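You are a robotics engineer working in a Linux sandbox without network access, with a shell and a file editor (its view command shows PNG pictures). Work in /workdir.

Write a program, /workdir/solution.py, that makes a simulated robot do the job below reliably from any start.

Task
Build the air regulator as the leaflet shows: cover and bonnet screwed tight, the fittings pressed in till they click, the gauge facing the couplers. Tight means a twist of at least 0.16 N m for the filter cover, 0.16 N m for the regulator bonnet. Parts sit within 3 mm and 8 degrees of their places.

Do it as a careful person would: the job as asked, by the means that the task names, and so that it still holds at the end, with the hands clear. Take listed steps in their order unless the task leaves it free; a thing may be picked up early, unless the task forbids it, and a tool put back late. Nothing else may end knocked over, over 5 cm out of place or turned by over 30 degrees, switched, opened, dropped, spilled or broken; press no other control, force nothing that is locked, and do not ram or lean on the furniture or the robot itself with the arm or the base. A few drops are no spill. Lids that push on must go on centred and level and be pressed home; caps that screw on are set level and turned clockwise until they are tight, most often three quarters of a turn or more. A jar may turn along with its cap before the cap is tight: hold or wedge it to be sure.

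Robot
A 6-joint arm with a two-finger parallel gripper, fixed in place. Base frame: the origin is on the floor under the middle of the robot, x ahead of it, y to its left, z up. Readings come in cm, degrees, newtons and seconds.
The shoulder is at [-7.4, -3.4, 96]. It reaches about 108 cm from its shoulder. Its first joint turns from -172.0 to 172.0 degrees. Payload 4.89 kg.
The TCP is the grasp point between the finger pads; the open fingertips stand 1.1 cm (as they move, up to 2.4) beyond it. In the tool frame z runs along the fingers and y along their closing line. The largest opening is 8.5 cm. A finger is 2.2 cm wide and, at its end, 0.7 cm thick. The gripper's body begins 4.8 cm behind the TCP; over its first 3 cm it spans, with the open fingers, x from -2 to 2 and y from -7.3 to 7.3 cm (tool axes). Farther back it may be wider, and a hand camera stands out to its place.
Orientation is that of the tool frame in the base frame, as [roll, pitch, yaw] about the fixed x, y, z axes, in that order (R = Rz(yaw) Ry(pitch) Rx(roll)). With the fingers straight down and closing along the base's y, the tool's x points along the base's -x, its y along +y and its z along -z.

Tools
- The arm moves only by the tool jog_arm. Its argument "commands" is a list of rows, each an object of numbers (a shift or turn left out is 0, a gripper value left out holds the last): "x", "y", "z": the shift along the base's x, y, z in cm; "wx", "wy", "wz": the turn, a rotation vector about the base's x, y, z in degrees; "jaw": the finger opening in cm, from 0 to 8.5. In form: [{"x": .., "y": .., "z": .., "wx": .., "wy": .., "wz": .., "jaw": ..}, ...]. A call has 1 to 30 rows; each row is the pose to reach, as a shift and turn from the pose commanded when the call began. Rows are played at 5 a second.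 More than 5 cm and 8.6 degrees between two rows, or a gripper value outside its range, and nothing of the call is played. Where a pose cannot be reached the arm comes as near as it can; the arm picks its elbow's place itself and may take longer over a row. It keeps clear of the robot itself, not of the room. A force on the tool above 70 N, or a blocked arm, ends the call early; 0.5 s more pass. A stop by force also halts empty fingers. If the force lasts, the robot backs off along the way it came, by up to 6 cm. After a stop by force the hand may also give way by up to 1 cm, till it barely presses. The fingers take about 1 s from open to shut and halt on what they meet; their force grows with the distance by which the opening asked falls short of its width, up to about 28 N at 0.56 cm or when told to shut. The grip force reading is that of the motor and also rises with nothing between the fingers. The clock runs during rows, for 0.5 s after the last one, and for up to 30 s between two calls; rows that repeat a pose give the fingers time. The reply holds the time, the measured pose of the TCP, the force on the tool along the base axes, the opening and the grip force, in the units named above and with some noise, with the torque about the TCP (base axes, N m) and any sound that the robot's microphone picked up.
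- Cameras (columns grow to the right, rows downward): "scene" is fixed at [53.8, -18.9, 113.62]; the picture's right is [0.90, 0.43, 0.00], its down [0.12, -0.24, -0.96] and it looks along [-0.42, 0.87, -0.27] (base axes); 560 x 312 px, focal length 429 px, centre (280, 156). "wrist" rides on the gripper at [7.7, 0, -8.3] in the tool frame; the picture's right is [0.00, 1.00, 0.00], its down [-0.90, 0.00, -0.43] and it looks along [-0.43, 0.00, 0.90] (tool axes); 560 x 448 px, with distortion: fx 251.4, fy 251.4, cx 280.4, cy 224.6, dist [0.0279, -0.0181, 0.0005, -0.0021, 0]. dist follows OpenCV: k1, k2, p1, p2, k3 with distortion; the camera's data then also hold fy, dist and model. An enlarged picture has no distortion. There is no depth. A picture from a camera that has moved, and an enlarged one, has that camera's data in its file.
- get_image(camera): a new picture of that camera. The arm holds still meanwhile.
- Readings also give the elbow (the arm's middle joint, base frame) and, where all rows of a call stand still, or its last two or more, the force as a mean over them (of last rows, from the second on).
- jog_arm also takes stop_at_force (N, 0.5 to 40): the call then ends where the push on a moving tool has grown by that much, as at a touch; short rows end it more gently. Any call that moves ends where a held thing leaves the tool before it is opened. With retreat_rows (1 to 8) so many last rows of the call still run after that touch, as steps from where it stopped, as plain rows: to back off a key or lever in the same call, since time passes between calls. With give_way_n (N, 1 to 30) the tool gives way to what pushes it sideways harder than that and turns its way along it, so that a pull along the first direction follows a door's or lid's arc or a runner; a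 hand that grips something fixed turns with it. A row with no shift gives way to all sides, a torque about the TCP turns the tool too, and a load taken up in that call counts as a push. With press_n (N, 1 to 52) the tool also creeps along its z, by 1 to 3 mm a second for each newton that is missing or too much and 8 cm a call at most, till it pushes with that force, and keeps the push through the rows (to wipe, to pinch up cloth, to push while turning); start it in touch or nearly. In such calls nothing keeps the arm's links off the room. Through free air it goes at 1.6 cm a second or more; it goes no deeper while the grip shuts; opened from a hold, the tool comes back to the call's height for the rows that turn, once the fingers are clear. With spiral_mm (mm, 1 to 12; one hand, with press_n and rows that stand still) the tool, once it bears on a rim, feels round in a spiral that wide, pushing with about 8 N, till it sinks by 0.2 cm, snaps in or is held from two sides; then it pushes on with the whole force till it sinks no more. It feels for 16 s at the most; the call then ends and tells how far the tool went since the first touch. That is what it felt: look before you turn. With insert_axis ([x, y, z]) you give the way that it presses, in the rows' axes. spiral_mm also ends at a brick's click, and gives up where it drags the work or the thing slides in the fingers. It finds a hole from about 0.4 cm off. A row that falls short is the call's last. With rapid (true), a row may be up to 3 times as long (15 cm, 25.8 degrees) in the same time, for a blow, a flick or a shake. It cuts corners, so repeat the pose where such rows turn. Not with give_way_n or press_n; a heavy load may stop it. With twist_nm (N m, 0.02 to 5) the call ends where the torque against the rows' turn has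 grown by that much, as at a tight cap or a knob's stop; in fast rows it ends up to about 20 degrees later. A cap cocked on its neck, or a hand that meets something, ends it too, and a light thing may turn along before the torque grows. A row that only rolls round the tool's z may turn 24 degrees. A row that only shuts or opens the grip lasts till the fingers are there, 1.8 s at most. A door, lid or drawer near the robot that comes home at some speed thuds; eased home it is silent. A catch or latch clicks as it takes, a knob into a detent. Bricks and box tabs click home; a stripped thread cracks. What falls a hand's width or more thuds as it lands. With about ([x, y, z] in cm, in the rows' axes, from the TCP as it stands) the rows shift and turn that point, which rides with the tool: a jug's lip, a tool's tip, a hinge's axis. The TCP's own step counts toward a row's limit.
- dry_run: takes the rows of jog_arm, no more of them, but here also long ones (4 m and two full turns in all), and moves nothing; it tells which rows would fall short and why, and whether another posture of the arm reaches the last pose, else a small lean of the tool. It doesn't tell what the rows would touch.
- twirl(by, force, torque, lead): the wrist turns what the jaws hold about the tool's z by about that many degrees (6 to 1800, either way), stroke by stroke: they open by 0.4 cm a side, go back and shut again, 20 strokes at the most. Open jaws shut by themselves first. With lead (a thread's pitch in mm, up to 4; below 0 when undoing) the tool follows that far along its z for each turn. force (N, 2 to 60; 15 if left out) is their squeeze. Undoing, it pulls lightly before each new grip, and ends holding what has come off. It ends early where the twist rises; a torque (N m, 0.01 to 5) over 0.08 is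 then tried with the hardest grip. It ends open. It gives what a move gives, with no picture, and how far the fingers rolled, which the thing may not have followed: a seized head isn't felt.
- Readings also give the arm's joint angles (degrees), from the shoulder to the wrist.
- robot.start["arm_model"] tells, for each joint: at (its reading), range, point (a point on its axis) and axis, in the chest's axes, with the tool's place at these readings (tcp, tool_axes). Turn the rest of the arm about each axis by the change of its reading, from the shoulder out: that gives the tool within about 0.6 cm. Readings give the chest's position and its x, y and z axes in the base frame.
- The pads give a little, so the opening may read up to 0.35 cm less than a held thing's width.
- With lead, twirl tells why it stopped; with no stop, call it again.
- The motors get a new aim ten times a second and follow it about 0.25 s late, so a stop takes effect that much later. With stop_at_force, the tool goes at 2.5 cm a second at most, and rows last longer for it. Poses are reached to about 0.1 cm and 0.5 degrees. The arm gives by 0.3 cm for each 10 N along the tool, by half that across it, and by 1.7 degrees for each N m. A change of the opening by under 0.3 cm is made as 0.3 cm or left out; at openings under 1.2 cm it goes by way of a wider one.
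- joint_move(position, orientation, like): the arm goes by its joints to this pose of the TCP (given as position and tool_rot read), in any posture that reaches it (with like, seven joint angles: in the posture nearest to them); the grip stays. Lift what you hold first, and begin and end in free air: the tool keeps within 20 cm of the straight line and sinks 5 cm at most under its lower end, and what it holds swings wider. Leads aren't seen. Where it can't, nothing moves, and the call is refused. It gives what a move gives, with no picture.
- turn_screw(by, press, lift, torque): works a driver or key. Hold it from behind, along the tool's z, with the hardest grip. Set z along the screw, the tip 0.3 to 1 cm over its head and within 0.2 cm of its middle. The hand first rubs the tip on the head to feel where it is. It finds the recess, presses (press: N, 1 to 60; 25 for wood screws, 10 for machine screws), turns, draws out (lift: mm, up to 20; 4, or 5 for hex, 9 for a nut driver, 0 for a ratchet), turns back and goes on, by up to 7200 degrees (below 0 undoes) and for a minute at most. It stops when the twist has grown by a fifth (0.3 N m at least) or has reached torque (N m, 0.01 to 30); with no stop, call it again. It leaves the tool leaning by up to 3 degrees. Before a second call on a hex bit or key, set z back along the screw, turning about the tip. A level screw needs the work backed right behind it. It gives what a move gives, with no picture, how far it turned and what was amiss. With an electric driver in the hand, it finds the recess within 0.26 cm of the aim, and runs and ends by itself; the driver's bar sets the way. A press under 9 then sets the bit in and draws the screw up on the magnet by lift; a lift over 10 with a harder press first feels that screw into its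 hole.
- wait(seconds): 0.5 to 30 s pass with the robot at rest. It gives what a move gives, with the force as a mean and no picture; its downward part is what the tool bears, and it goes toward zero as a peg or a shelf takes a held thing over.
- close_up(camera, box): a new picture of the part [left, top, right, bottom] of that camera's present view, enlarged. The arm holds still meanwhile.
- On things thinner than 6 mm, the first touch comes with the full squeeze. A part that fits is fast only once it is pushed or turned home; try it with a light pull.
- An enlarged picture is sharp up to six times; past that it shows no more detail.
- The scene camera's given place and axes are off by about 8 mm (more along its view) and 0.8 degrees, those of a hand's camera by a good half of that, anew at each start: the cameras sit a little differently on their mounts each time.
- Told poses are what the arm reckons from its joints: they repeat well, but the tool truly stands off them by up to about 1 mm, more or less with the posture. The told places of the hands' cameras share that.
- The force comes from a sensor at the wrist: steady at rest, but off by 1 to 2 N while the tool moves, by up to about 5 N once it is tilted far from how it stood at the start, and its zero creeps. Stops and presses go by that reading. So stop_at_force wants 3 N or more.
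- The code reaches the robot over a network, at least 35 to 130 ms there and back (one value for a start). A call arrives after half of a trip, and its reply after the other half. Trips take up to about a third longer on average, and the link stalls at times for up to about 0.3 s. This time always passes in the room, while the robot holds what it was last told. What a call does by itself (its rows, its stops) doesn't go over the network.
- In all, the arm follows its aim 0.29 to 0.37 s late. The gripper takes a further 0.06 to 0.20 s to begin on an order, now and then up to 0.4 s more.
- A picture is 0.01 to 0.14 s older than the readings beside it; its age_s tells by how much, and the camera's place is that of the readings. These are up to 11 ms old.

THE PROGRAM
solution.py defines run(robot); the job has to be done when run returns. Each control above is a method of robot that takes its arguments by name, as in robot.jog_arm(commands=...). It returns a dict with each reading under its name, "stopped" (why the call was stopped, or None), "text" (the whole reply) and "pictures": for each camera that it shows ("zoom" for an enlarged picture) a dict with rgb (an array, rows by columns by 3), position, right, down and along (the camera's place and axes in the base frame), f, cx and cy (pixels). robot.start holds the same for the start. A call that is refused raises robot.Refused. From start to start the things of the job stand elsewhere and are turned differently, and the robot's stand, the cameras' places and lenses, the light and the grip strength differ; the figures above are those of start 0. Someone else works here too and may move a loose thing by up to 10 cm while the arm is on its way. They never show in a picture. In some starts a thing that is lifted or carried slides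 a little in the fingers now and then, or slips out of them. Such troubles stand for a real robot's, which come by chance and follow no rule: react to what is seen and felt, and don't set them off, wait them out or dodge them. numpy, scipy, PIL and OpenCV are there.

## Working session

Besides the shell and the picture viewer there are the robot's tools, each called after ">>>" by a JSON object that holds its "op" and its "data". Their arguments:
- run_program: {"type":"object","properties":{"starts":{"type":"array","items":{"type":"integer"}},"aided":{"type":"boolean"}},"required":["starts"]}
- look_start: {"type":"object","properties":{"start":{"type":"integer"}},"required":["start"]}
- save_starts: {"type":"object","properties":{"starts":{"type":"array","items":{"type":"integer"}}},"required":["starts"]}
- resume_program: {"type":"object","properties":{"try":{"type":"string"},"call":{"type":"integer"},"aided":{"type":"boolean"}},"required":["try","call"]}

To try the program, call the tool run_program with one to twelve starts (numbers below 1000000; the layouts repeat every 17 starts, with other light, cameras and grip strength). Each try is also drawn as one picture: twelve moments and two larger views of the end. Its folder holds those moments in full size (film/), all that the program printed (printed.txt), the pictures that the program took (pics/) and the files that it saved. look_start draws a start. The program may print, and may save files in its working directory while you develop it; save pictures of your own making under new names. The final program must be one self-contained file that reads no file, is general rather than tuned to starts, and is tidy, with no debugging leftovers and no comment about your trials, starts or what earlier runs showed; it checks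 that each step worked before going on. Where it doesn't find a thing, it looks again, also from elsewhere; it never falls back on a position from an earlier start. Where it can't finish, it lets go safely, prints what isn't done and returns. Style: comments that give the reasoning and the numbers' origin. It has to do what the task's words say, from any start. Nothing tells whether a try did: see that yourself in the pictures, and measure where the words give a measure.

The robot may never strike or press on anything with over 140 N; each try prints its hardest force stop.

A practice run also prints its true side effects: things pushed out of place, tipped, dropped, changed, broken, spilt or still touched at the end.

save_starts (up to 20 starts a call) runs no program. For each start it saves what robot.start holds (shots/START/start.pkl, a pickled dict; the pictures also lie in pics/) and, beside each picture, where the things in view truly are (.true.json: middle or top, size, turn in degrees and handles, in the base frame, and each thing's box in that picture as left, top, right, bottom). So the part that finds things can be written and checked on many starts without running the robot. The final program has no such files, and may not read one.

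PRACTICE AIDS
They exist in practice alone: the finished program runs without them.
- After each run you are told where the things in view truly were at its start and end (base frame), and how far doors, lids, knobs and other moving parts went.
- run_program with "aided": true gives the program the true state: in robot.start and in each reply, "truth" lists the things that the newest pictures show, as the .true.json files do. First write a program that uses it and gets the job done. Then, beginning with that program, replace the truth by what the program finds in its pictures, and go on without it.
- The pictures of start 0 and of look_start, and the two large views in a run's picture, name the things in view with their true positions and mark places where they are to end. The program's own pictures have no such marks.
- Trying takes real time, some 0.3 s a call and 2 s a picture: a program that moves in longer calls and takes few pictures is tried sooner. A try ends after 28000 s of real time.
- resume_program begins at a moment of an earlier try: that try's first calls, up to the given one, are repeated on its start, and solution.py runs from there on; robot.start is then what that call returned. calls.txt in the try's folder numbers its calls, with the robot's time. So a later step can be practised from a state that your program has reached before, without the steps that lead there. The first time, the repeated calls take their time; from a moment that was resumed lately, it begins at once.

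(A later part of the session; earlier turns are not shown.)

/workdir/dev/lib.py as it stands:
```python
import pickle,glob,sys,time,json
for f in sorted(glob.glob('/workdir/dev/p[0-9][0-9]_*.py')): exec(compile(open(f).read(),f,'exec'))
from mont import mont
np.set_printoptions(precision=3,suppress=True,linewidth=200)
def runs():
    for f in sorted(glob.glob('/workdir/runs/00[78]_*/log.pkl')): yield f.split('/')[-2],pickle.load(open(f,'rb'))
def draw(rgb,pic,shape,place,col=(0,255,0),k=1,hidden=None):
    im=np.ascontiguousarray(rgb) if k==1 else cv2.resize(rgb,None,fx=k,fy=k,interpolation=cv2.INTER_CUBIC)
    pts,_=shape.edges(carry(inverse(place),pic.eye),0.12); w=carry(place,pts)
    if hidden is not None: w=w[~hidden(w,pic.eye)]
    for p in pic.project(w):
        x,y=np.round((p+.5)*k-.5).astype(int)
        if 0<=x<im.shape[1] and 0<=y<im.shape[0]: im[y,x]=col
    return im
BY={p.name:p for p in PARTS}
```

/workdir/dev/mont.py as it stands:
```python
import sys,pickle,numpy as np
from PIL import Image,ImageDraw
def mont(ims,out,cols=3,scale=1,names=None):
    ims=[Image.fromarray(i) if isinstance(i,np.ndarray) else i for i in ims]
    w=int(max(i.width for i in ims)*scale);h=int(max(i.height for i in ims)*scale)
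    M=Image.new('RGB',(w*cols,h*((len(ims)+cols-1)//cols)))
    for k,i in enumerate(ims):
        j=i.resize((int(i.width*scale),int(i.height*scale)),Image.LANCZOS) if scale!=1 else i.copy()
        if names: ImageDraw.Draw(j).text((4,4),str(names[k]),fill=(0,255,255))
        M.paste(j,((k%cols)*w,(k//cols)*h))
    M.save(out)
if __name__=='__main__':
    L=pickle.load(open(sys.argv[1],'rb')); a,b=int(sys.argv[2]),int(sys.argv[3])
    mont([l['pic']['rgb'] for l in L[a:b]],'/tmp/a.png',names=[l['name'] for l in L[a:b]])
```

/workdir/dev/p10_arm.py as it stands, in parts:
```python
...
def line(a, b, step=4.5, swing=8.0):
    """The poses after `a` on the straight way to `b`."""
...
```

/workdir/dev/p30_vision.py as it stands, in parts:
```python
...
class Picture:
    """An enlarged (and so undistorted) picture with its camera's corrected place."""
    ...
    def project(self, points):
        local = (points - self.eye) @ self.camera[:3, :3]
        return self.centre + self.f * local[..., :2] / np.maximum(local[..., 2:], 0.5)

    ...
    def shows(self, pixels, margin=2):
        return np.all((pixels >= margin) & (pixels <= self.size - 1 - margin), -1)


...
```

>>> {"op": "run_program", "data": {"starts": [2,4,6,10,11,13,15,16], "aided": true}}

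```text
start 2: the program ran to its end; ended at 62 s after 42 calls; force stops 0; side effects: none; picture: runs/014_start2/film.png
truly, at the start (base frame, cm): filter element middle [64.9, 12.1, 76.0], turned -52.0 degrees; valve plunger middle [63.1, -14.3, 76.5], turned -80.0 degrees; coil spring middle [62.5, -5.3, 75.5], turned -115.0 degrees; hose nipple middle [71.9, 9.9, 74.9], turned 118.0 degrees; red coupler middle [55.1, 47.7, 75.1], turned -72.0 degrees; yellow coupler middle [42.2, 21.5, 75.1], turned 73.0 degrees; blue coupler middle [70.2, -0.5, 75.1], turned 86.0 degrees; safety valve middle [46.9, -1.8, 74.9], turned 44.0 degrees; pressure gauge middle [54.8, -27.3, 75.1], turned -88.0 degrees; filter cover middle [34.4, 32.3, 76.1], turned 146.0 degrees; regulator bonnet middle [72.3, -28.7, 75.9], turned -157.0 degrees; regulator block middle [56.0, 10.0, 75.9], turned -90.0 degrees; leaflet middle [88.6, -1.4, 87.3], turned -92.0 degrees; wooden stand middle [54.0, 32.5, 75.1], turned -90.0 degrees; wooden stand middle [54.0, -12.5, 75.1], turned -90.0 degrees
truly, at the end (base frame, cm): filter element middle [64.9, 12.1, 76.0], turned -52.0 degrees; valve plunger middle [63.1, -14.3, 76.5], turned -80.0 degrees; coil spring middle [62.5, -5.3, 75.5], turned -115.0 degrees; hose nipple middle [71.9, 9.9, 74.9], turned 118.0 degrees; red coupler middle [55.1, 47.7, 75.1], turned -72.0 degrees; yellow coupler middle [42.2, 21.5, 75.1], turned 73.0 degrees; blue coupler middle [70.2, -0.5, 75.1], turned 86.0 degrees; safety valve middle [46.9, -1.8, 74.9], turned 44.0 degrees; pressure gauge middle [54.8, -27.3, 75.1], turned -88.0 degrees; filter cover middle [34.4, 32.3, 76.1], turned 146.0 degrees; regulator bonnet middle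 [72.3, -28.7, 75.9], turned -157.0 degrees; regulator block middle [56.0, 10.0, 75.9], turned -90.0 degrees; wooden stand middle [54.0, -12.5, 75.1], turned -90.0 degrees; leaflet middle [88.6, -1.4, 87.3], turned -92.0 degrees; wooden stand middle [54.0, 32.5, 75.1], turned -90.0 degrees
20 [-0.32 -0.12  0.34] [56.01 10.09 76.79]

start 4: the program ran to its end; ended at 55 s after 40 calls; force stops 0; side effects: none; picture: runs/014_start4/film.png
truly, at the start (base frame, cm): filter element middle [13.2, 95.1, 76.0], turned 8.0 degrees; valve plunger middle [28.6, 43.6, 76.5], turned 22.0 degrees; coil spring middle [50.7, 37.0, 75.5], turned -111.0 degrees; hose nipple middle [22.8, 90.6, 74.9], turned 29.0 degrees; red coupler middle [35.4, 80.5, 75.1], turned -172.0 degrees; yellow coupler middle [18.5, 84.2, 75.1], turned -137.0 degrees; blue coupler middle [48.5, 63.0, 75.1], turned -72.0 degrees; safety valve middle [38.3, 69.9, 74.9], turned 128.0 degrees; pressure gauge middle [41.7, 28.4, 75.1], turned 171.0 degrees; filter cover middle [6.1, 68.5, 76.1], turned 141.0 degrees; regulator bonnet middle [25.5, 34.7, 75.9], turned -50.0 degrees; regulator block middle [29.0, 64.3, 75.9], turned -45.0 degrees; wooden stand middle [43.5, 47.0, 75.1], turned -45.0 degrees; wooden stand middle [11.7, 78.8, 75.1], turned -45.0 degrees
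truly, at the end (base frame, cm): filter element middle [13.2, 95.1, 76.0], turned 8.0 degrees; valve plunger middle [28.6, 43.6, 76.5], turned 22.0 degrees; coil spring middle [50.7, 37.0, 75.5], turned -111.0 degrees; hose nipple middle [22.8, 90.6, 74.9], turned 29.0 degrees; red coupler middle [35.4, 80.5, 75.1], turned -172.0 degrees; yellow coupler middle [18.5, 84.2, 75.1], turned -137.0 degrees; blue coupler middle [48.5, 63.0, 75.1], turned -72.0 degrees; safety valve middle [38.3, 69.9, 74.9], turned 128.0 degrees; pressure gauge middle [41.7, 28.4, 75.1], turned 171.0 degrees; filter cover middle [6.1, 68.5, 76.1], turned 141.0 degrees; regulator bonnet middle [25.5, 34.7, 75.9], turned -50.0 degrees; regulator block middle [29.0, 64.3, 75.9], turned -45.0 degrees; wooden stand middle [11.7, 78.8, 75.1], turned -45.0 degrees; leaflet middle [50.0, 89.7, 87.3], turned -40.0 degrees; wooden stand middle [43.5, 47.0, 75.1], turned -45.0 degrees
58 [ 0.38  0.19 -0.53] [28.93 64.3  76.87]

start 6: the program ran to its end; ended at 53 s after 40 calls; force stops 0; side effects: none; picture: runs/014_start6/film.png
truly, at the start (base frame, cm): filter element middle [35.5, 72.8, 76.0], turned -152.0 degrees; valve plunger middle [25.6, 54.9, 76.5], turned -56.0 degrees; coil spring middle [39.3, 67.6, 75.5], turned 95.0 degrees; hose nipple middle [24.3, 78.9, 74.9], turned 15.0 degrees; red coupler middle [26.3, 62.5, 75.1], turned -45.0 degrees; yellow coupler middle [13.3, 54.0, 75.1], turned 73.0 degrees; blue coupler middle [66.8, 46.6, 75.1], turned 106.0 degrees; safety valve middle [58.3, 53.8, 74.9], turned 139.0 degrees; pressure gauge middle [66.2, 27.3, 75.1], turned 144.0 degrees; filter cover middle [20.4, 48.9, 76.1], turned -49.0 degrees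; regulator bonnet middle [49.4, 25.7, 75.9], turned 80.0 degrees; wooden stand middle [21.3, 70.8, 75.1], turned -50.0 degrees; regulator block middle [39.6, 53.7, 75.9], turned -45.0 degrees
truly, at the end (base frame, cm): filter element middle [35.5, 72.8, 76.0], turned -152.0 degrees; valve plunger middle [25.6, 54.9, 76.5], turned -56.0 degrees; coil spring middle [39.3, 67.6, 75.5], turned 95.0 degrees; hose nipple middle [24.3, 78.9, 74.9], turned 15.0 degrees; red coupler middle [26.3, 62.5, 75.1], turned -45.0 degrees; yellow coupler middle [13.3, 54.0, 75.1], turned 73.0 degrees; blue coupler middle [66.8, 46.6, 75.1], turned 106.0 degrees; safety valve middle [58.3, 53.8, 74.9], turned 139.0 degrees; pressure gauge middle [66.2, 27.3, 75.1], turned 144.0 degrees; filter cover middle [20.4, 48.9, 76.1], turned -49.0 degrees; regulator bonnet middle [49.4, 25.7, 75.9], turned 80.0 degrees; regulator block middle [39.6, 53.7, 75.9], turned -45.0 degrees; leaflet middle [64.5, 76.6, 87.3], turned -43.0 degrees; wooden stand middle [54.1, 36.4, 75.1], turned -45.0 degrees; wooden stand middle [21.3, 70.8, 75.1], turned -50.0 degrees
58 [ 0.63  0.3  -0.09] [39.69 53.73 76.82]

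start 10: the program ran to its end; ended at 52 s after 40 calls; force stops 0; side effects: none; picture: runs/014_start10/film.png
truly, at the start (base frame, cm): filter element middle [34.6, 63.8, 76.0], turned 121.0 degrees; valve plunger middle [65.7, 41.9, 76.5], turned -22.0 degrees; coil spring middle [37.4, 72.5, 75.5], turned 109.0 degrees; hose nipple middle [31.2, 77.4, 74.9], turned 48.0 degrees; red coupler middle [10.6, 49.9, 75.1], turned -167.0 degrees; yellow coupler middle [21.8, 47.5, 75.1], turned -158.0 degrees; blue coupler middle [23.7, 40.5, 75.1], turned -173.0 degrees; safety valve middle [25.1, 36.8, 74.9], turned 145.0 degrees; pressure gauge middle [42.0, 57.6, 75.1], turned -169.0 degrees; filter cover middle [16.1, 56.1, 76.1], turned -120.0 degrees; regulator bonnet middle [52.7, 47.0, 75.9], turned -116.0 degrees; cylinder liner middle [75.7, 15.6, 76.5], turned -45.0 degrees; wooden stand middle [43.5, 40.0, 75.1], turned -45.0 degrees; valve plate middle [84.9, 9.9, 74.5], turned -48.0 degrees
truly, at the end (base frame, cm): filter element middle [34.6, 63.8, 76.0], turned 121.0 degrees; valve plunger middle [65.7, 41.9, 76.5], turned -22.0 degrees; coil spring middle [37.4, 72.5, 75.5], turned 109.0 degrees; hose nipple middle [31.2, 77.4, 74.9], turned 48.0 degrees; red coupler middle [10.6, 49.9, 75.1], turned -167.0 degrees; yellow coupler middle [21.8, 47.5, 75.1], turned -158.0 degrees; blue coupler middle [23.7, 40.5, 75.1], turned -173.0 degrees; safety valve middle [25.1, 36.8, 74.9], turned 145.0 degrees; pressure gauge middle [42.0, 57.6, 75.1], turned -169.0 degrees; filter cover middle [16.1, 56.1, 76.1], turned -120.0 degrees; regulator bonnet middle [52.7, 47.0, 75.9], turned -116.0 degrees; regulator block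 middle [29.0, 57.3, 75.9], turned -45.0 degrees; wooden stand middle [11.7, 71.8, 75.1], turned -45.0 degrees; leaflet middle [53.0, 80.8, 87.3], turned -49.0 degrees; wooden stand middle [43.5, 40.0, 75.1], turned -45.0 degrees
58 [-0.02  0.2   0.6 ] [29.01 57.28 76.82]

start 11: the program ran to its end; ended at 58 s after 40 calls; force stops 0; side effects: none; picture: runs/014_start11/film.png
truly, at the start (base frame, cm): filter element middle [3.5, 77.1, 76.0], turned 85.0 degrees; valve plunger middle [28.8, 79.9, 76.5], turned 136.0 degrees; coil spring middle [44.0, 60.9, 75.5], turned 55.0 degrees; hose nipple middle [9.3, 91.8, 74.9], turned 84.0 degrees; red coupler middle [5.7, 56.7, 75.1], turned 22.0 degrees; yellow coupler middle [39.4, 66.5, 75.1], turned -28.0 degrees; blue coupler middle [52.3, 37.6, 75.1], turned -96.0 degrees; safety valve middle [22.6, 40.3, 74.9], turned -36.0 degrees; pressure gauge middle [17.1, 60.1, 75.1], turned 65.0 degrees; filter cover middle [-0.8, 61.7, 76.1], turned -179.0 degrees; regulator bonnet middle [60.4, 65.4, 75.9], turned -27.0 degrees; regulator block middle [29.0, 64.3, 75.9], turned -45.0 degrees; wooden stand middle [11.7, 78.8, 75.1], turned -45.0 degrees
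truly, at the end (base frame, cm): filter element middle [3.5, 77.1, 76.0], turned 85.0 degrees; valve plunger middle [28.8, 79.9, 76.5], turned 136.0 degrees; coil spring middle [44.0, 60.9, 75.5], turned 55.0 degrees; hose nipple middle [9.3, 91.8, 74.9], turned 84.0 degrees; red coupler middle [5.7, 56.7, 75.1], turned 22.0 degrees; yellow coupler middle [39.4, 66.5, 75.1], turned -28.0 degrees; blue coupler middle [52.3, 37.6, 75.1], turned -96.0 degrees; safety valve middle [22.6, 40.3, 74.9], turned -36.0 degrees; pressure gauge middle [17.1, 60.1, 75.1], turned 65.0 degrees; filter cover middle [-0.8, 61.7, 76.1], turned -179.0 degrees; regulator bonnet middle [60.4, 65.4, 75.9], turned -27.0 degrees; regulator block middle [29.0, 64.3, 75.9], turned -45.0 degrees; leaflet middle [40.3, 90.1, 87.3], turned -47.0 degrees; wooden stand middle [43.5, 47.0, 75.1], turned -45.0 degrees; wooden stand middle [11.7, 78.8, 75.1], turned -45.0 degrees
58 [ 0.32  0.37 -0.94] [28.89 64.34 76.83]

start 13: the program ran to its end; ended at 53 s after 40 calls; force stops 0; side effects: none; picture: runs/014_start13/film.png
truly, at the start (base frame, cm): filter element middle [40.1, 71.8, 76.0], turned -152.0 degrees; valve plunger middle [39.6, 62.2, 76.5], turned -32.0 degrees; coil spring middle [35.6, 37.1, 75.5], turned -50.0 degrees; hose nipple middle [19.0, 70.9, 74.9], turned -31.0 degrees; red coupler middle [20.3, 38.7, 75.1], turned 173.0 degrees; yellow coupler middle [7.8, 45.2, 75.1], turned 149.0 degrees; blue coupler middle [35.3, 20.3, 75.1], turned 73.0 degrees; safety valve middle [40.3, 28.5, 74.9], turned -96.0 degrees; pressure gauge middle [66.5, 30.0, 75.1], turned 40.0 degrees; filter cover middle [32.0, 86.1, 76.1], turned -1.0 degrees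; regulator bonnet middle [59.1, 35.4, 75.9], turned -19.0 degrees; wooden stand middle [50.6, 32.9, 75.1], turned -45.0 degrees; regulator block middle [36.1, 50.2, 75.9], turned -45.0 degrees; wooden stand middle [18.7, 64.7, 75.1], turned -45.0 degrees
truly, at the end (base frame, cm): filter element middle [40.1, 71.8, 76.0], turned -152.0 degrees; valve plunger middle [39.6, 62.2, 76.5], turned -32.0 degrees; coil spring middle [35.6, 37.1, 75.5], turned -50.0 degrees; hose nipple middle [19.0, 70.9, 74.9], turned -31.0 degrees; red coupler middle [20.3, 38.7, 75.1], turned 173.0 degrees; yellow coupler middle [7.8, 45.2, 75.1], turned 149.0 degrees; blue coupler middle [35.3, 20.3, 75.1], turned 73.0 degrees; safety valve middle [40.3, 28.5, 74.9], turned -96.0 degrees; pressure gauge middle [66.5, 30.0, 75.1], turned 40.0 degrees; filter cover middle [32.0, 86.1, 76.1], turned -1.0 degrees; regulator bonnet middle [59.1, 35.4, 75.9], turned -19.0 degrees; regulator block middle [36.1, 50.2, 75.9], turned -45.0 degrees; wooden stand middle [50.6, 32.9, 75.1], turned -45.0 degrees; leaflet middle [60.1, 73.9, 87.3], turned -45.0 degrees; wooden stand middle [18.7, 64.7, 75.1], turned -45.0 degrees
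58 [ 0.28  0.07 -0.1 ] [35.94 50.2  76.8 ]

start 15: the program ran to its end; ended at 54 s after 40 calls; force stops 0; side effects: none; picture: runs/014_start15/film.png
truly, at the start (base frame, cm): filter element middle [48.0, 83.1, 76.0], turned -54.0 degrees; valve plunger middle [61.7, 53.2, 76.5], turned 146.0 degrees; coil spring middle [72.3, 56.4, 75.5], turned -2.0 degrees; hose nipple middle [8.6, 79.7, 74.9], turned -93.0 degrees; red coupler middle [35.5, 87.5, 75.1], turned 16.0 degrees; yellow coupler middle [37.0, 51.2, 75.1], turned 55.0 degrees; blue coupler middle [60.7, 62.0, 75.1], turned -15.0 degrees; safety valve middle [40.8, 79.5, 74.9], turned 81.0 degrees; pressure gauge middle [54.5, 68.7, 75.1], turned -135.0 degrees; filter cover middle [3.8, 82.3, 76.1], turned -104.0 degrees; regulator bonnet middle [71.9, 45.9, 75.9], turned 137.0 degrees; wooden stand middle [54.1, 50.6, 75.1], turned -45.0 degrees
truly, at the end (base frame, cm): filter element middle [48.0, 83.1, 76.0], turned -54.0 degrees; valve plunger middle [61.7, 53.2, 76.5], turned 146.0 degrees; coil spring middle [72.3, 56.4, 75.5], turned -2.0 degrees; hose nipple middle [8.6, 79.7, 74.9], turned -93.0 degrees; red coupler middle [35.5, 87.5, 75.1], turned 16.0 degrees; yellow coupler middle [37.0, 51.2, 75.1], turned 55.0 degrees; blue coupler middle [60.7, 62.0, 75.1], turned -15.0 degrees; safety valve middle [40.8, 79.5, 74.9], turned 81.0 degrees; pressure gauge middle [54.5, 68.7, 75.1], turned -135.0 degrees; filter cover middle [3.8, 82.3, 76.1], turned -104.0 degrees; regulator bonnet middle [71.9, 45.9, 75.9], turned 137.0 degrees; regulator block middle [39.6, 67.9, 75.9], turned -45.0 degrees; wooden stand middle [54.1, 50.6, 75.1], turned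 -45.0 degrees; leaflet middle [71.1, 84.5, 87.3], turned -51.0 degrees; wooden stand middle [16.3, 80.8, 75.1], turned -26.0 degrees
58 [ 0.79  0.28 -0.06] [39.55 67.76 76.84]

start 16: the program ran to its end; ended at 56 s after 40 calls; force stops 0; side effects: none; picture: runs/014_start16/film.png
truly, at the start (base frame, cm): filter element middle [45.7, 69.0, 76.0], turned 144.0 degrees; valve plunger middle [20.1, 50.4, 76.5], turned 146.0 degrees; coil spring middle [32.1, 75.1, 75.5], turned -93.0 degrees; hose nipple middle [17.3, 96.7, 74.9], turned -91.0 degrees; red coupler middle [7.2, 71.7, 75.1], turned 17.0 degrees; yellow coupler middle [27.7, 83.7, 75.1], turned -17.0 degrees; blue coupler middle [61.9, 60.7, 75.1], turned -57.0 degrees; safety valve middle [45.2, 58.3, 74.9], turned 167.0 degrees; pressure gauge middle [47.4, 36.3, 75.1], turned -39.0 degrees; filter cover middle [16.8, 61.4, 76.1], turned -74.0 degrees; regulator bonnet middle [51.9, 63.3, 75.9], turned -127.0 degrees; cylinder liner middle [72.1, 26.2, 76.5], turned -45.0 degrees; valve plate middle [81.3, 20.5, 74.5], turned -48.0 degrees
truly, at the end (base frame, cm): filter element middle [45.7, 69.0, 76.0], turned 144.0 degrees; valve plunger middle [20.1, 50.4, 76.5], turned 146.0 degrees; coil spring middle [32.1, 75.1, 75.5], turned -93.0 degrees; hose nipple middle [17.3, 96.7, 74.9], turned -91.0 degrees; red coupler middle [7.2, 71.7, 75.1], turned 17.0 degrees; yellow coupler middle [27.7, 83.7, 75.1], turned -17.0 degrees; blue coupler middle [61.9, 60.7, 75.1], turned -57.0 degrees; safety valve middle [45.2, 58.3, 74.9], turned 167.0 degrees; pressure gauge middle [47.4, 36.3, 75.1], turned -39.0 degrees; filter cover middle [16.8, 61.4, 76.1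], turned -74.0 degrees; regulator bonnet middle [51.9, 63.3, 75.9], turned -127.0 degrees; regulator block middle [25.5, 67.9, 75.9], turned -45.0 degrees; wooden stand middle [40.0, 50.6, 75.1], turned -45.0 degrees; leaflet middle [49.4, 92.1, 87.3], turned -43.0 degrees; wooden stand middle [8.1, 82.4, 75.1], turned -45.0 degrees
58 [-0.03  0.2   1.02] [25.6  67.92 76.83]
```

```bash
cd /workdir/dev; cat >> lib.py <<'E'
def logs(pat):
    for f in sorted(glob.glob('/workdir/runs/'+pat+'/log.pkl')): yield f.split('/')[-2],pickle.load(open(f,'rb'))
def tagged(L,t): return [r for n,k,r in L if r.get('tag')==t]
def rgb(r): return r['pictures']['zoom']['rgb']
E
rm -f /tmp/a.png; python - <<'E'
from lib import *
ims=[]
for n,L in logs('01[34]_start[3]'): ims+=[rgb(r) for r in tagged(L,'survey')]
for n,L in logs('014_start16'): ims+=[rgb(r) for r in tagged(L,'survey')]
mont(ims,'/tmp/a.png',cols=4,scale=.65)
E
```

```text
(no output)
```

View /tmp/a.png

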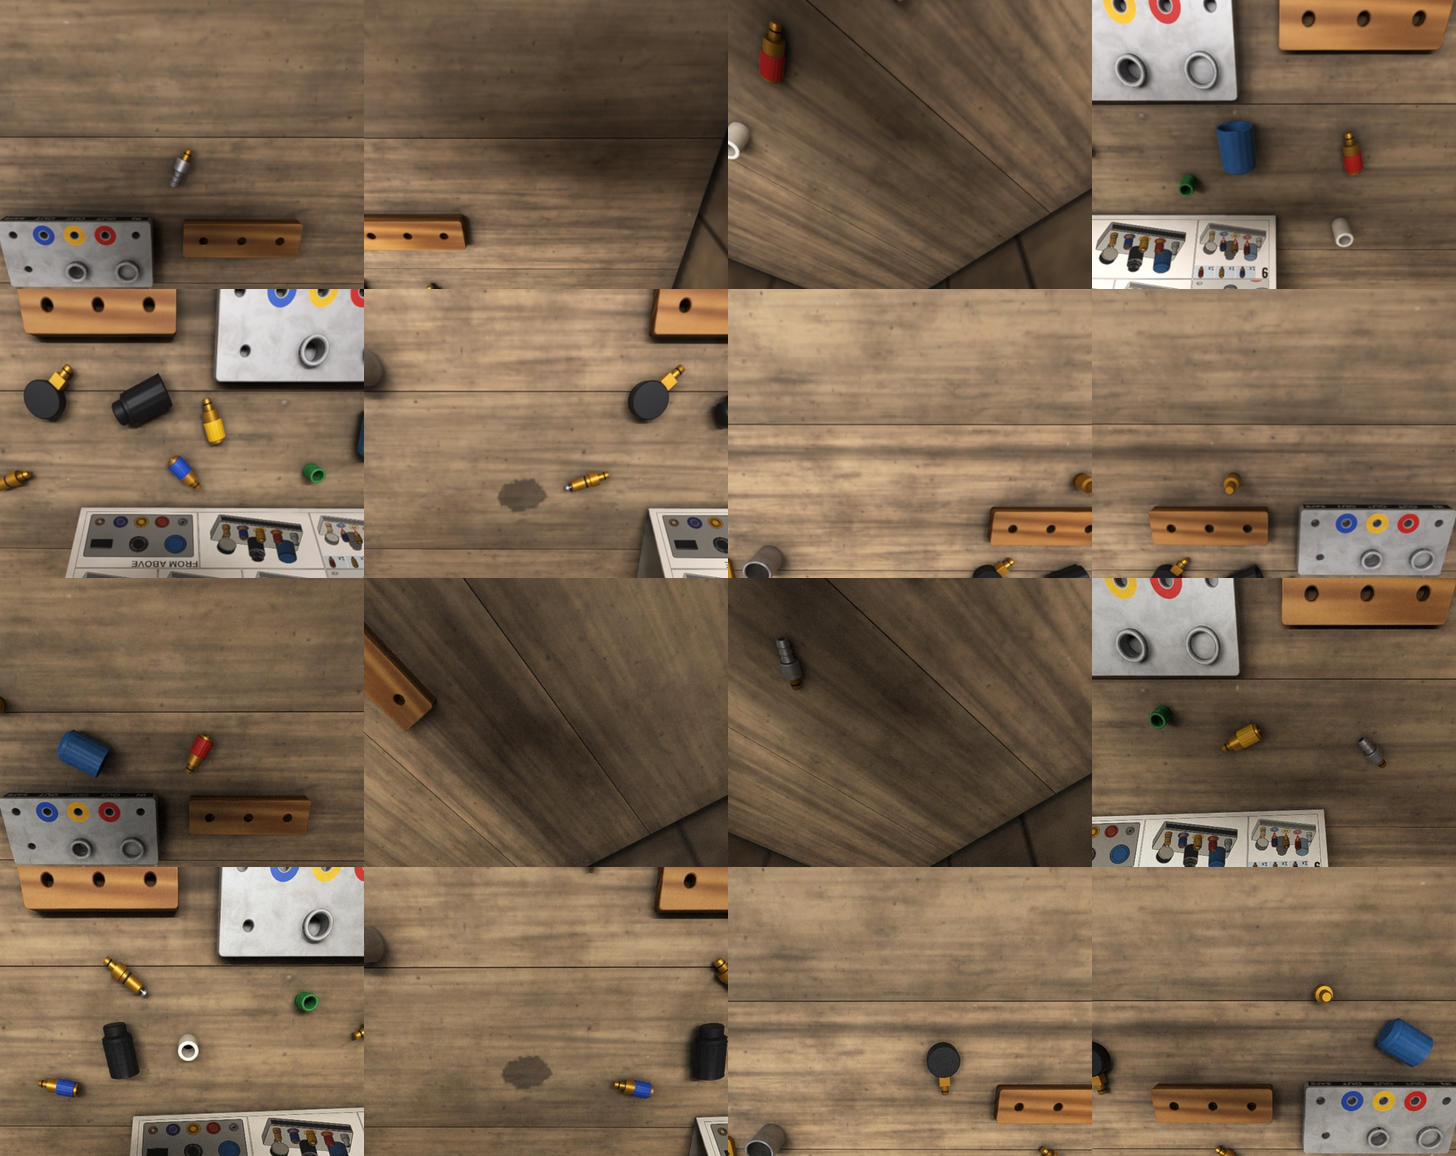

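```bash
cd /workdir/dev; rm -f /tmp/a.png; python - <<'E'
from lib import *
ims=[]
xs,ys=np.meshgrid(np.arange(-50,115,.4),np.arange(135,-45,-.4))
G=np.dstack([xs,ys,np.full_like(xs,74)])
for n,L in logs('01[34]_start*'):
    if n[9:] not in('2','3','4','11','13','15'): continue
    C=L[0][2]['correction']; out=np.zeros(xs.shape+(3,),np.uint8)
    for r in tagged(L,'over')+tagged(L,'survey'):
        p=Picture(r['pictures']['zoom'],C); px=p.project(G); m=p.shows(px)
        out[m]=cv2.remap(rgb(r),px.astype(np.float32),None,cv2.INTER_AREA)[m]
    for x in range(-40,110,20): cv2.line(out,(int((x+50)/.4),0),(int((x+50)/.4),449),(0,255,255) if x==0 else (0,90,90))
    for y in range(-40,135,20): cv2.line(out,(0,int((135-y)/.4)),(420,int((135-y)/.4)),(0,255,255) if y==0 else (0,90,90))
    ims.append(out)
mont(ims,'/tmp/a.png',cols=3)
E
```

```text
(no output)
```

View /tmp/a.png

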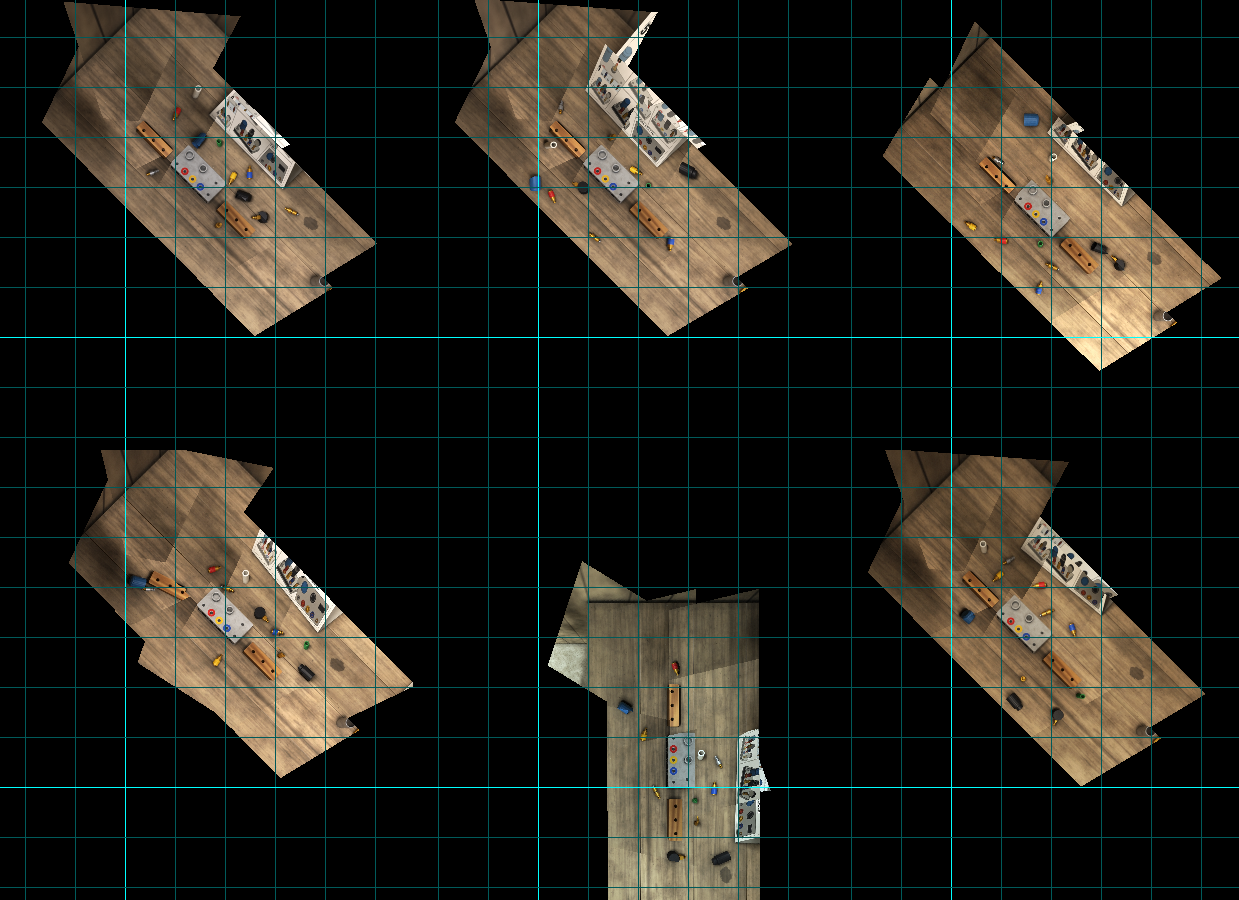

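```bash
cd /workdir; ls dev runs | head -100; wc -l dev/p*.py; cat dev/mk.sh; cat dev/p00* dev/p10*
```

```text
dev:
base0.py
cal.pkl
cal11.pkl
col.pkl
e1.py
e2.py
e3.py
e4.py
e5.py
e6.py
e7.py
geo.py
lib.py
mk.sh
mont.py
p00_head.py
p10_arm.py
p20_shapes.py
p30_vision.py
p40_scene.py
p45_find.py
p50_hand.py
p60_grasps.py
poses.pkl
t1.py
t2.py
t3.py
tmp_pic.py
v1.py
v2.py
v3.py
x0.py
x1.py
x1a.py
x2.py

runs:
002_start1
003_start7
004_start7
005_start7
006_start7
007_start0
007_start1
007_start2
007_start3
008_start0
008_start10
008_start11
008_start12
008_start13
008_start3
008_start4
008_start5
008_start6
008_start7
008_start8
008_start9
009_start0
010_start0
011_start0
011_start1
011_start5
011_start7
013_start3
014_start10
014_start11
014_start13
014_start15
014_start16
014_start2
014_start4
014_start6
    9 dev/p00_head.py
  186 dev/p10_arm.py
  246 dev/p20_shapes.py
  237 dev/p30_vision.py
  118 dev/p40_scene.py
   28 dev/p45_find.py
  116 dev/p50_hand.py
   41 dev/p60_grasps.py
  981 total
#!/bin/sh
cd /workdir/dev; cat p[0-9][0-9]_*.py "$@" > ../solution.py; python -m py_compile ../solution.py
import functools
import itertools
import math

import cv2
import numpy as np
from scipy.optimize import least_squares
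from scipy.spatial.transform import Rotation


# ----------------------------------------------------------------------------
# Poses. A pose is a 4 x 4 matrix; lengths are in cm and angles in degrees.
# ----------------------------------------------------------------------------

UP = np.array([0.0, 0.0, 1.0])


class Trouble(Exception):
    """A step did not work out; the caller looks again and tries anew."""


def unit(v):
    v = np.asarray(v, float)
    return v / np.maximum(np.linalg.norm(v, axis=-1, keepdims=True), 1e-12)


def heading(degrees):
    a = math.radians(degrees)
    return np.array([math.cos(a), math.sin(a), 0.0])


def azimuth(v):
    return math.degrees(math.atan2(v[1], v[0]))


def angle_between(a, b):
    return math.degrees(math.acos(np.clip(unit(a) @ unit(b), -1.0, 1.0)))


def turn(vector):
    """The rotation matrix of a rotation vector."""
    return cv2.Rodrigues(np.radians(np.asarray(vector, float)))[0]


def turn_vector(rotation):
    return Rotation.from_matrix(rotation).as_rotvec(degrees=True)


def pose(position=(0, 0, 0), rotation=np.eye(3)):
    result = np.eye(4)
    result[:3, :3] = rotation
    result[:3, 3] = position
    return result


def frame(z, x):
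    """The rotation whose z is `z` and whose x comes as near to `x` as it can."""
    z = unit(z)
    y = unit(np.cross(z, x))
    return np.column_stack([np.cross(y, z), y, z])


def inverse(t):
    return pose(-t[:3, :3].T @ t[:3, 3], t[:3, :3].T)


def carry(t, points):
    return np.asarray(points, float) @ t[:3, :3].T + t[:3, 3]


def shifted(t, by):
    return pose(t[:3, 3] + by, t[:3, :3])


def turned(t, vector, about):
    rotation = turn(vector)
    return pose(rotation @ (t[:3, 3] - about) + about, rotation @ t[:3, :3])


def gap_between(a, b):
    """The distance and the angle between two poses."""
    cosine = (np.trace(a[:3, :3].T @ b[:3, :3]) - 1) / 2
    return (float(np.linalg.norm(a[:3, 3] - b[:3, 3])),
            math.degrees(math.acos(np.clip(cosine, -1.0, 1.0))))


def line(a, b, step=4.5, swing=8.0):
    """The poses after `a` on the straight way to `b`."""
    distance, angle = gap_between(a, b)
    count = max(1, math.ceil(max(distance / step, angle / swing)))
    shift, vector = b[:3, 3] - a[:3, 3], turn_vector(b[:3, :3] @ a[:3, :3].T)
    return [pose(a[:3, 3] + shift * k, turn(vector * k) @ a[:3, :3])
            for k in np.arange(1, count + 1) / count]


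# ----------------------------------------------------------------------------
# The arm
# ----------------------------------------------------------------------------

class Kinematics:
    """The six joints in closed form, elbow up, with the lengths that the robot tells."""

    def __init__(self, start):
        model = start["arm_model"]
        used = [0, 1, 3, 4, 5, 6]  # the third entry is a joint that this arm lacks
        chest = np.array(start["chest position"], float)
        points = np.array(model["point"], float)[used] + chest
        axes = np.array(model["axis"], float)[used]
        self.limits = np.array(model["range"], float)[used]
        self.base = points[0]
        across = axes[1]
        self.upper = np.linalg.norm(np.cross(points[2] - points[1], across))
        self.fore = np.linalg.norm(np.cross(points[3] - points[2], across))
        self.offset = (points[4] - points[0]) @ across
        self.knuckle = (points[4] - points[5]) @ axes[4]
        self.hand = (np.array(model["tcp"]) + chest - points[4]) @ axes[5]

    def joints(self, tool, spare=4):
        """The joint angles for a tool pose, or None where they come within `spare` of a limit."""
        x, z = tool[:3, 0], tool[:3, 2]
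        wrist = tool[:3, 3] - self.hand * z - self.base
        span = math.hypot(wrist[0], wrist[1])
        if span <= self.offset:
            return None
        q1 = math.atan2(wrist[1], wrist[0]) - math.asin(self.offset / span)
        out = np.array([math.cos(q1), math.sin(q1), 0.0])
        across = np.array([-out[1], out[0], 0.0])
        pitch = math.atan2(z @ out, -z[2])
        knuckle = math.cos(pitch) * out + math.sin(pitch) * UP
        r, h = wrist @ out - self.knuckle * math.cos(pitch), wrist[2] - self.knuckle * math.sin(pitch)
        cosine = (r * r + h * h - self.upper ** 2 - self.fore ** 2) / (2 * self.upper * self.fore)
        if abs(cosine) > 1:
            return None
        q3 = math.acos(cosine)
        q2 = math.atan2(r, h) - math.atan2(self.fore * math.sin(q3), self.upper + self.fore * cosine)
        q5 = math.pi / 2 - math.asin(np.clip(z @ across, -1, 1))
        q6 = math.atan2(tool[:3, 1] @ knuckle, -x @ knuckle)
        q = np.degrees([q1, q2, q3, pitch + q2 + q3, q5, q6])
        # Near a straight elbow or a folded wrist, small steps of the tool take large ones of the joints.
        inside = np.all((q > self.limits[:, 0] + spare) & (q < self.limits[:, 1] - spare))
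        return q if inside and min(q[2], q[4], 180 - q[4]) > 12 + 2 * spare else None

    def chain(self, q):
        """The elbow, the first wrist joint, the wrist's centre and the tool pose."""
        q1, q2, q3, q4, q5, q6 = np.radians(q)
        out = np.array([math.cos(q1), math.sin(q1), 0.0])
        across = np.array([-out[1], out[0], 0.0])
        elbow = self.base + self.upper * (math.sin(q2) * out + math.cos(q2) * UP)
        first = elbow + self.fore * (math.sin(q2 + q3) * out + math.cos(q2 + q3) * UP)
        pitch = q4 - q2 - q3
        knuckle = math.cos(pitch) * out + math.sin(pitch) * UP
        centre = first + self.offset * across + self.knuckle * knuckle
        z = math.sin(q5) * (math.sin(pitch) * out - math.cos(pitch) * UP) + math.cos(q5) * across
        x = -math.cos(q6) * knuckle - math.sin(q6) * np.cross(z, knuckle)
        return elbow, first, centre, pose(centre + self.hand * z, frame(z, x))


class Arm:
    """Plays lists of tool poses and keeps the newest readings."""

    ROWS = 30

    def __init__(self, robot):
        self.robot = robot
        self.kinematics = Kinematics(robot.start)
        self.note(robot.start)
        self.aim = self.tool
        self.jaw = self.gap

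    def note(self, reply):
        self.reply = reply
        rotation = Rotation.from_euler("xyz", reply["tool_rot"], degrees=True).as_matrix()
        self.tool = pose(reply["position"], rotation)
        self.force = np.array(reply["wrist_force"], float)
        self.gap = reply["finger_gap"]
        return reply

    def play(self, poses, jaw=None, **options):
        """Go through the poses. Returns why the robot stopped early, or None."""
        if jaw is not None:
            self.jaw = float(np.clip(jaw, 0.0, 8.5))
        for first in range(0, len(poses), self.ROWS):
            chunk, rows = poses[first:first + self.ROWS], []
            for t in chunk:
                values = [*(t[:3, 3] - self.aim[:3, 3]), *turn_vector(t[:3, :3] @ self.aim[:3, :3].T)]
                row = dict(zip(("x", "y", "z", "wx", "wy", "wz"), (round(float(v), 4) for v in values)))
                rows.append(row if jaw is None else dict(row, jaw=self.jaw))
            reply = self.note(self.robot.jog_arm(commands=rows, **options))
            distance, angle = gap_between(self.tool, chunk[-1])
            if reply["stopped"] or distance > 1.5 or angle > 5:
                self.aim = self.tool
                return reply["stopped"] or "fell short"
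            self.aim = chunk[-1]
        return None
```

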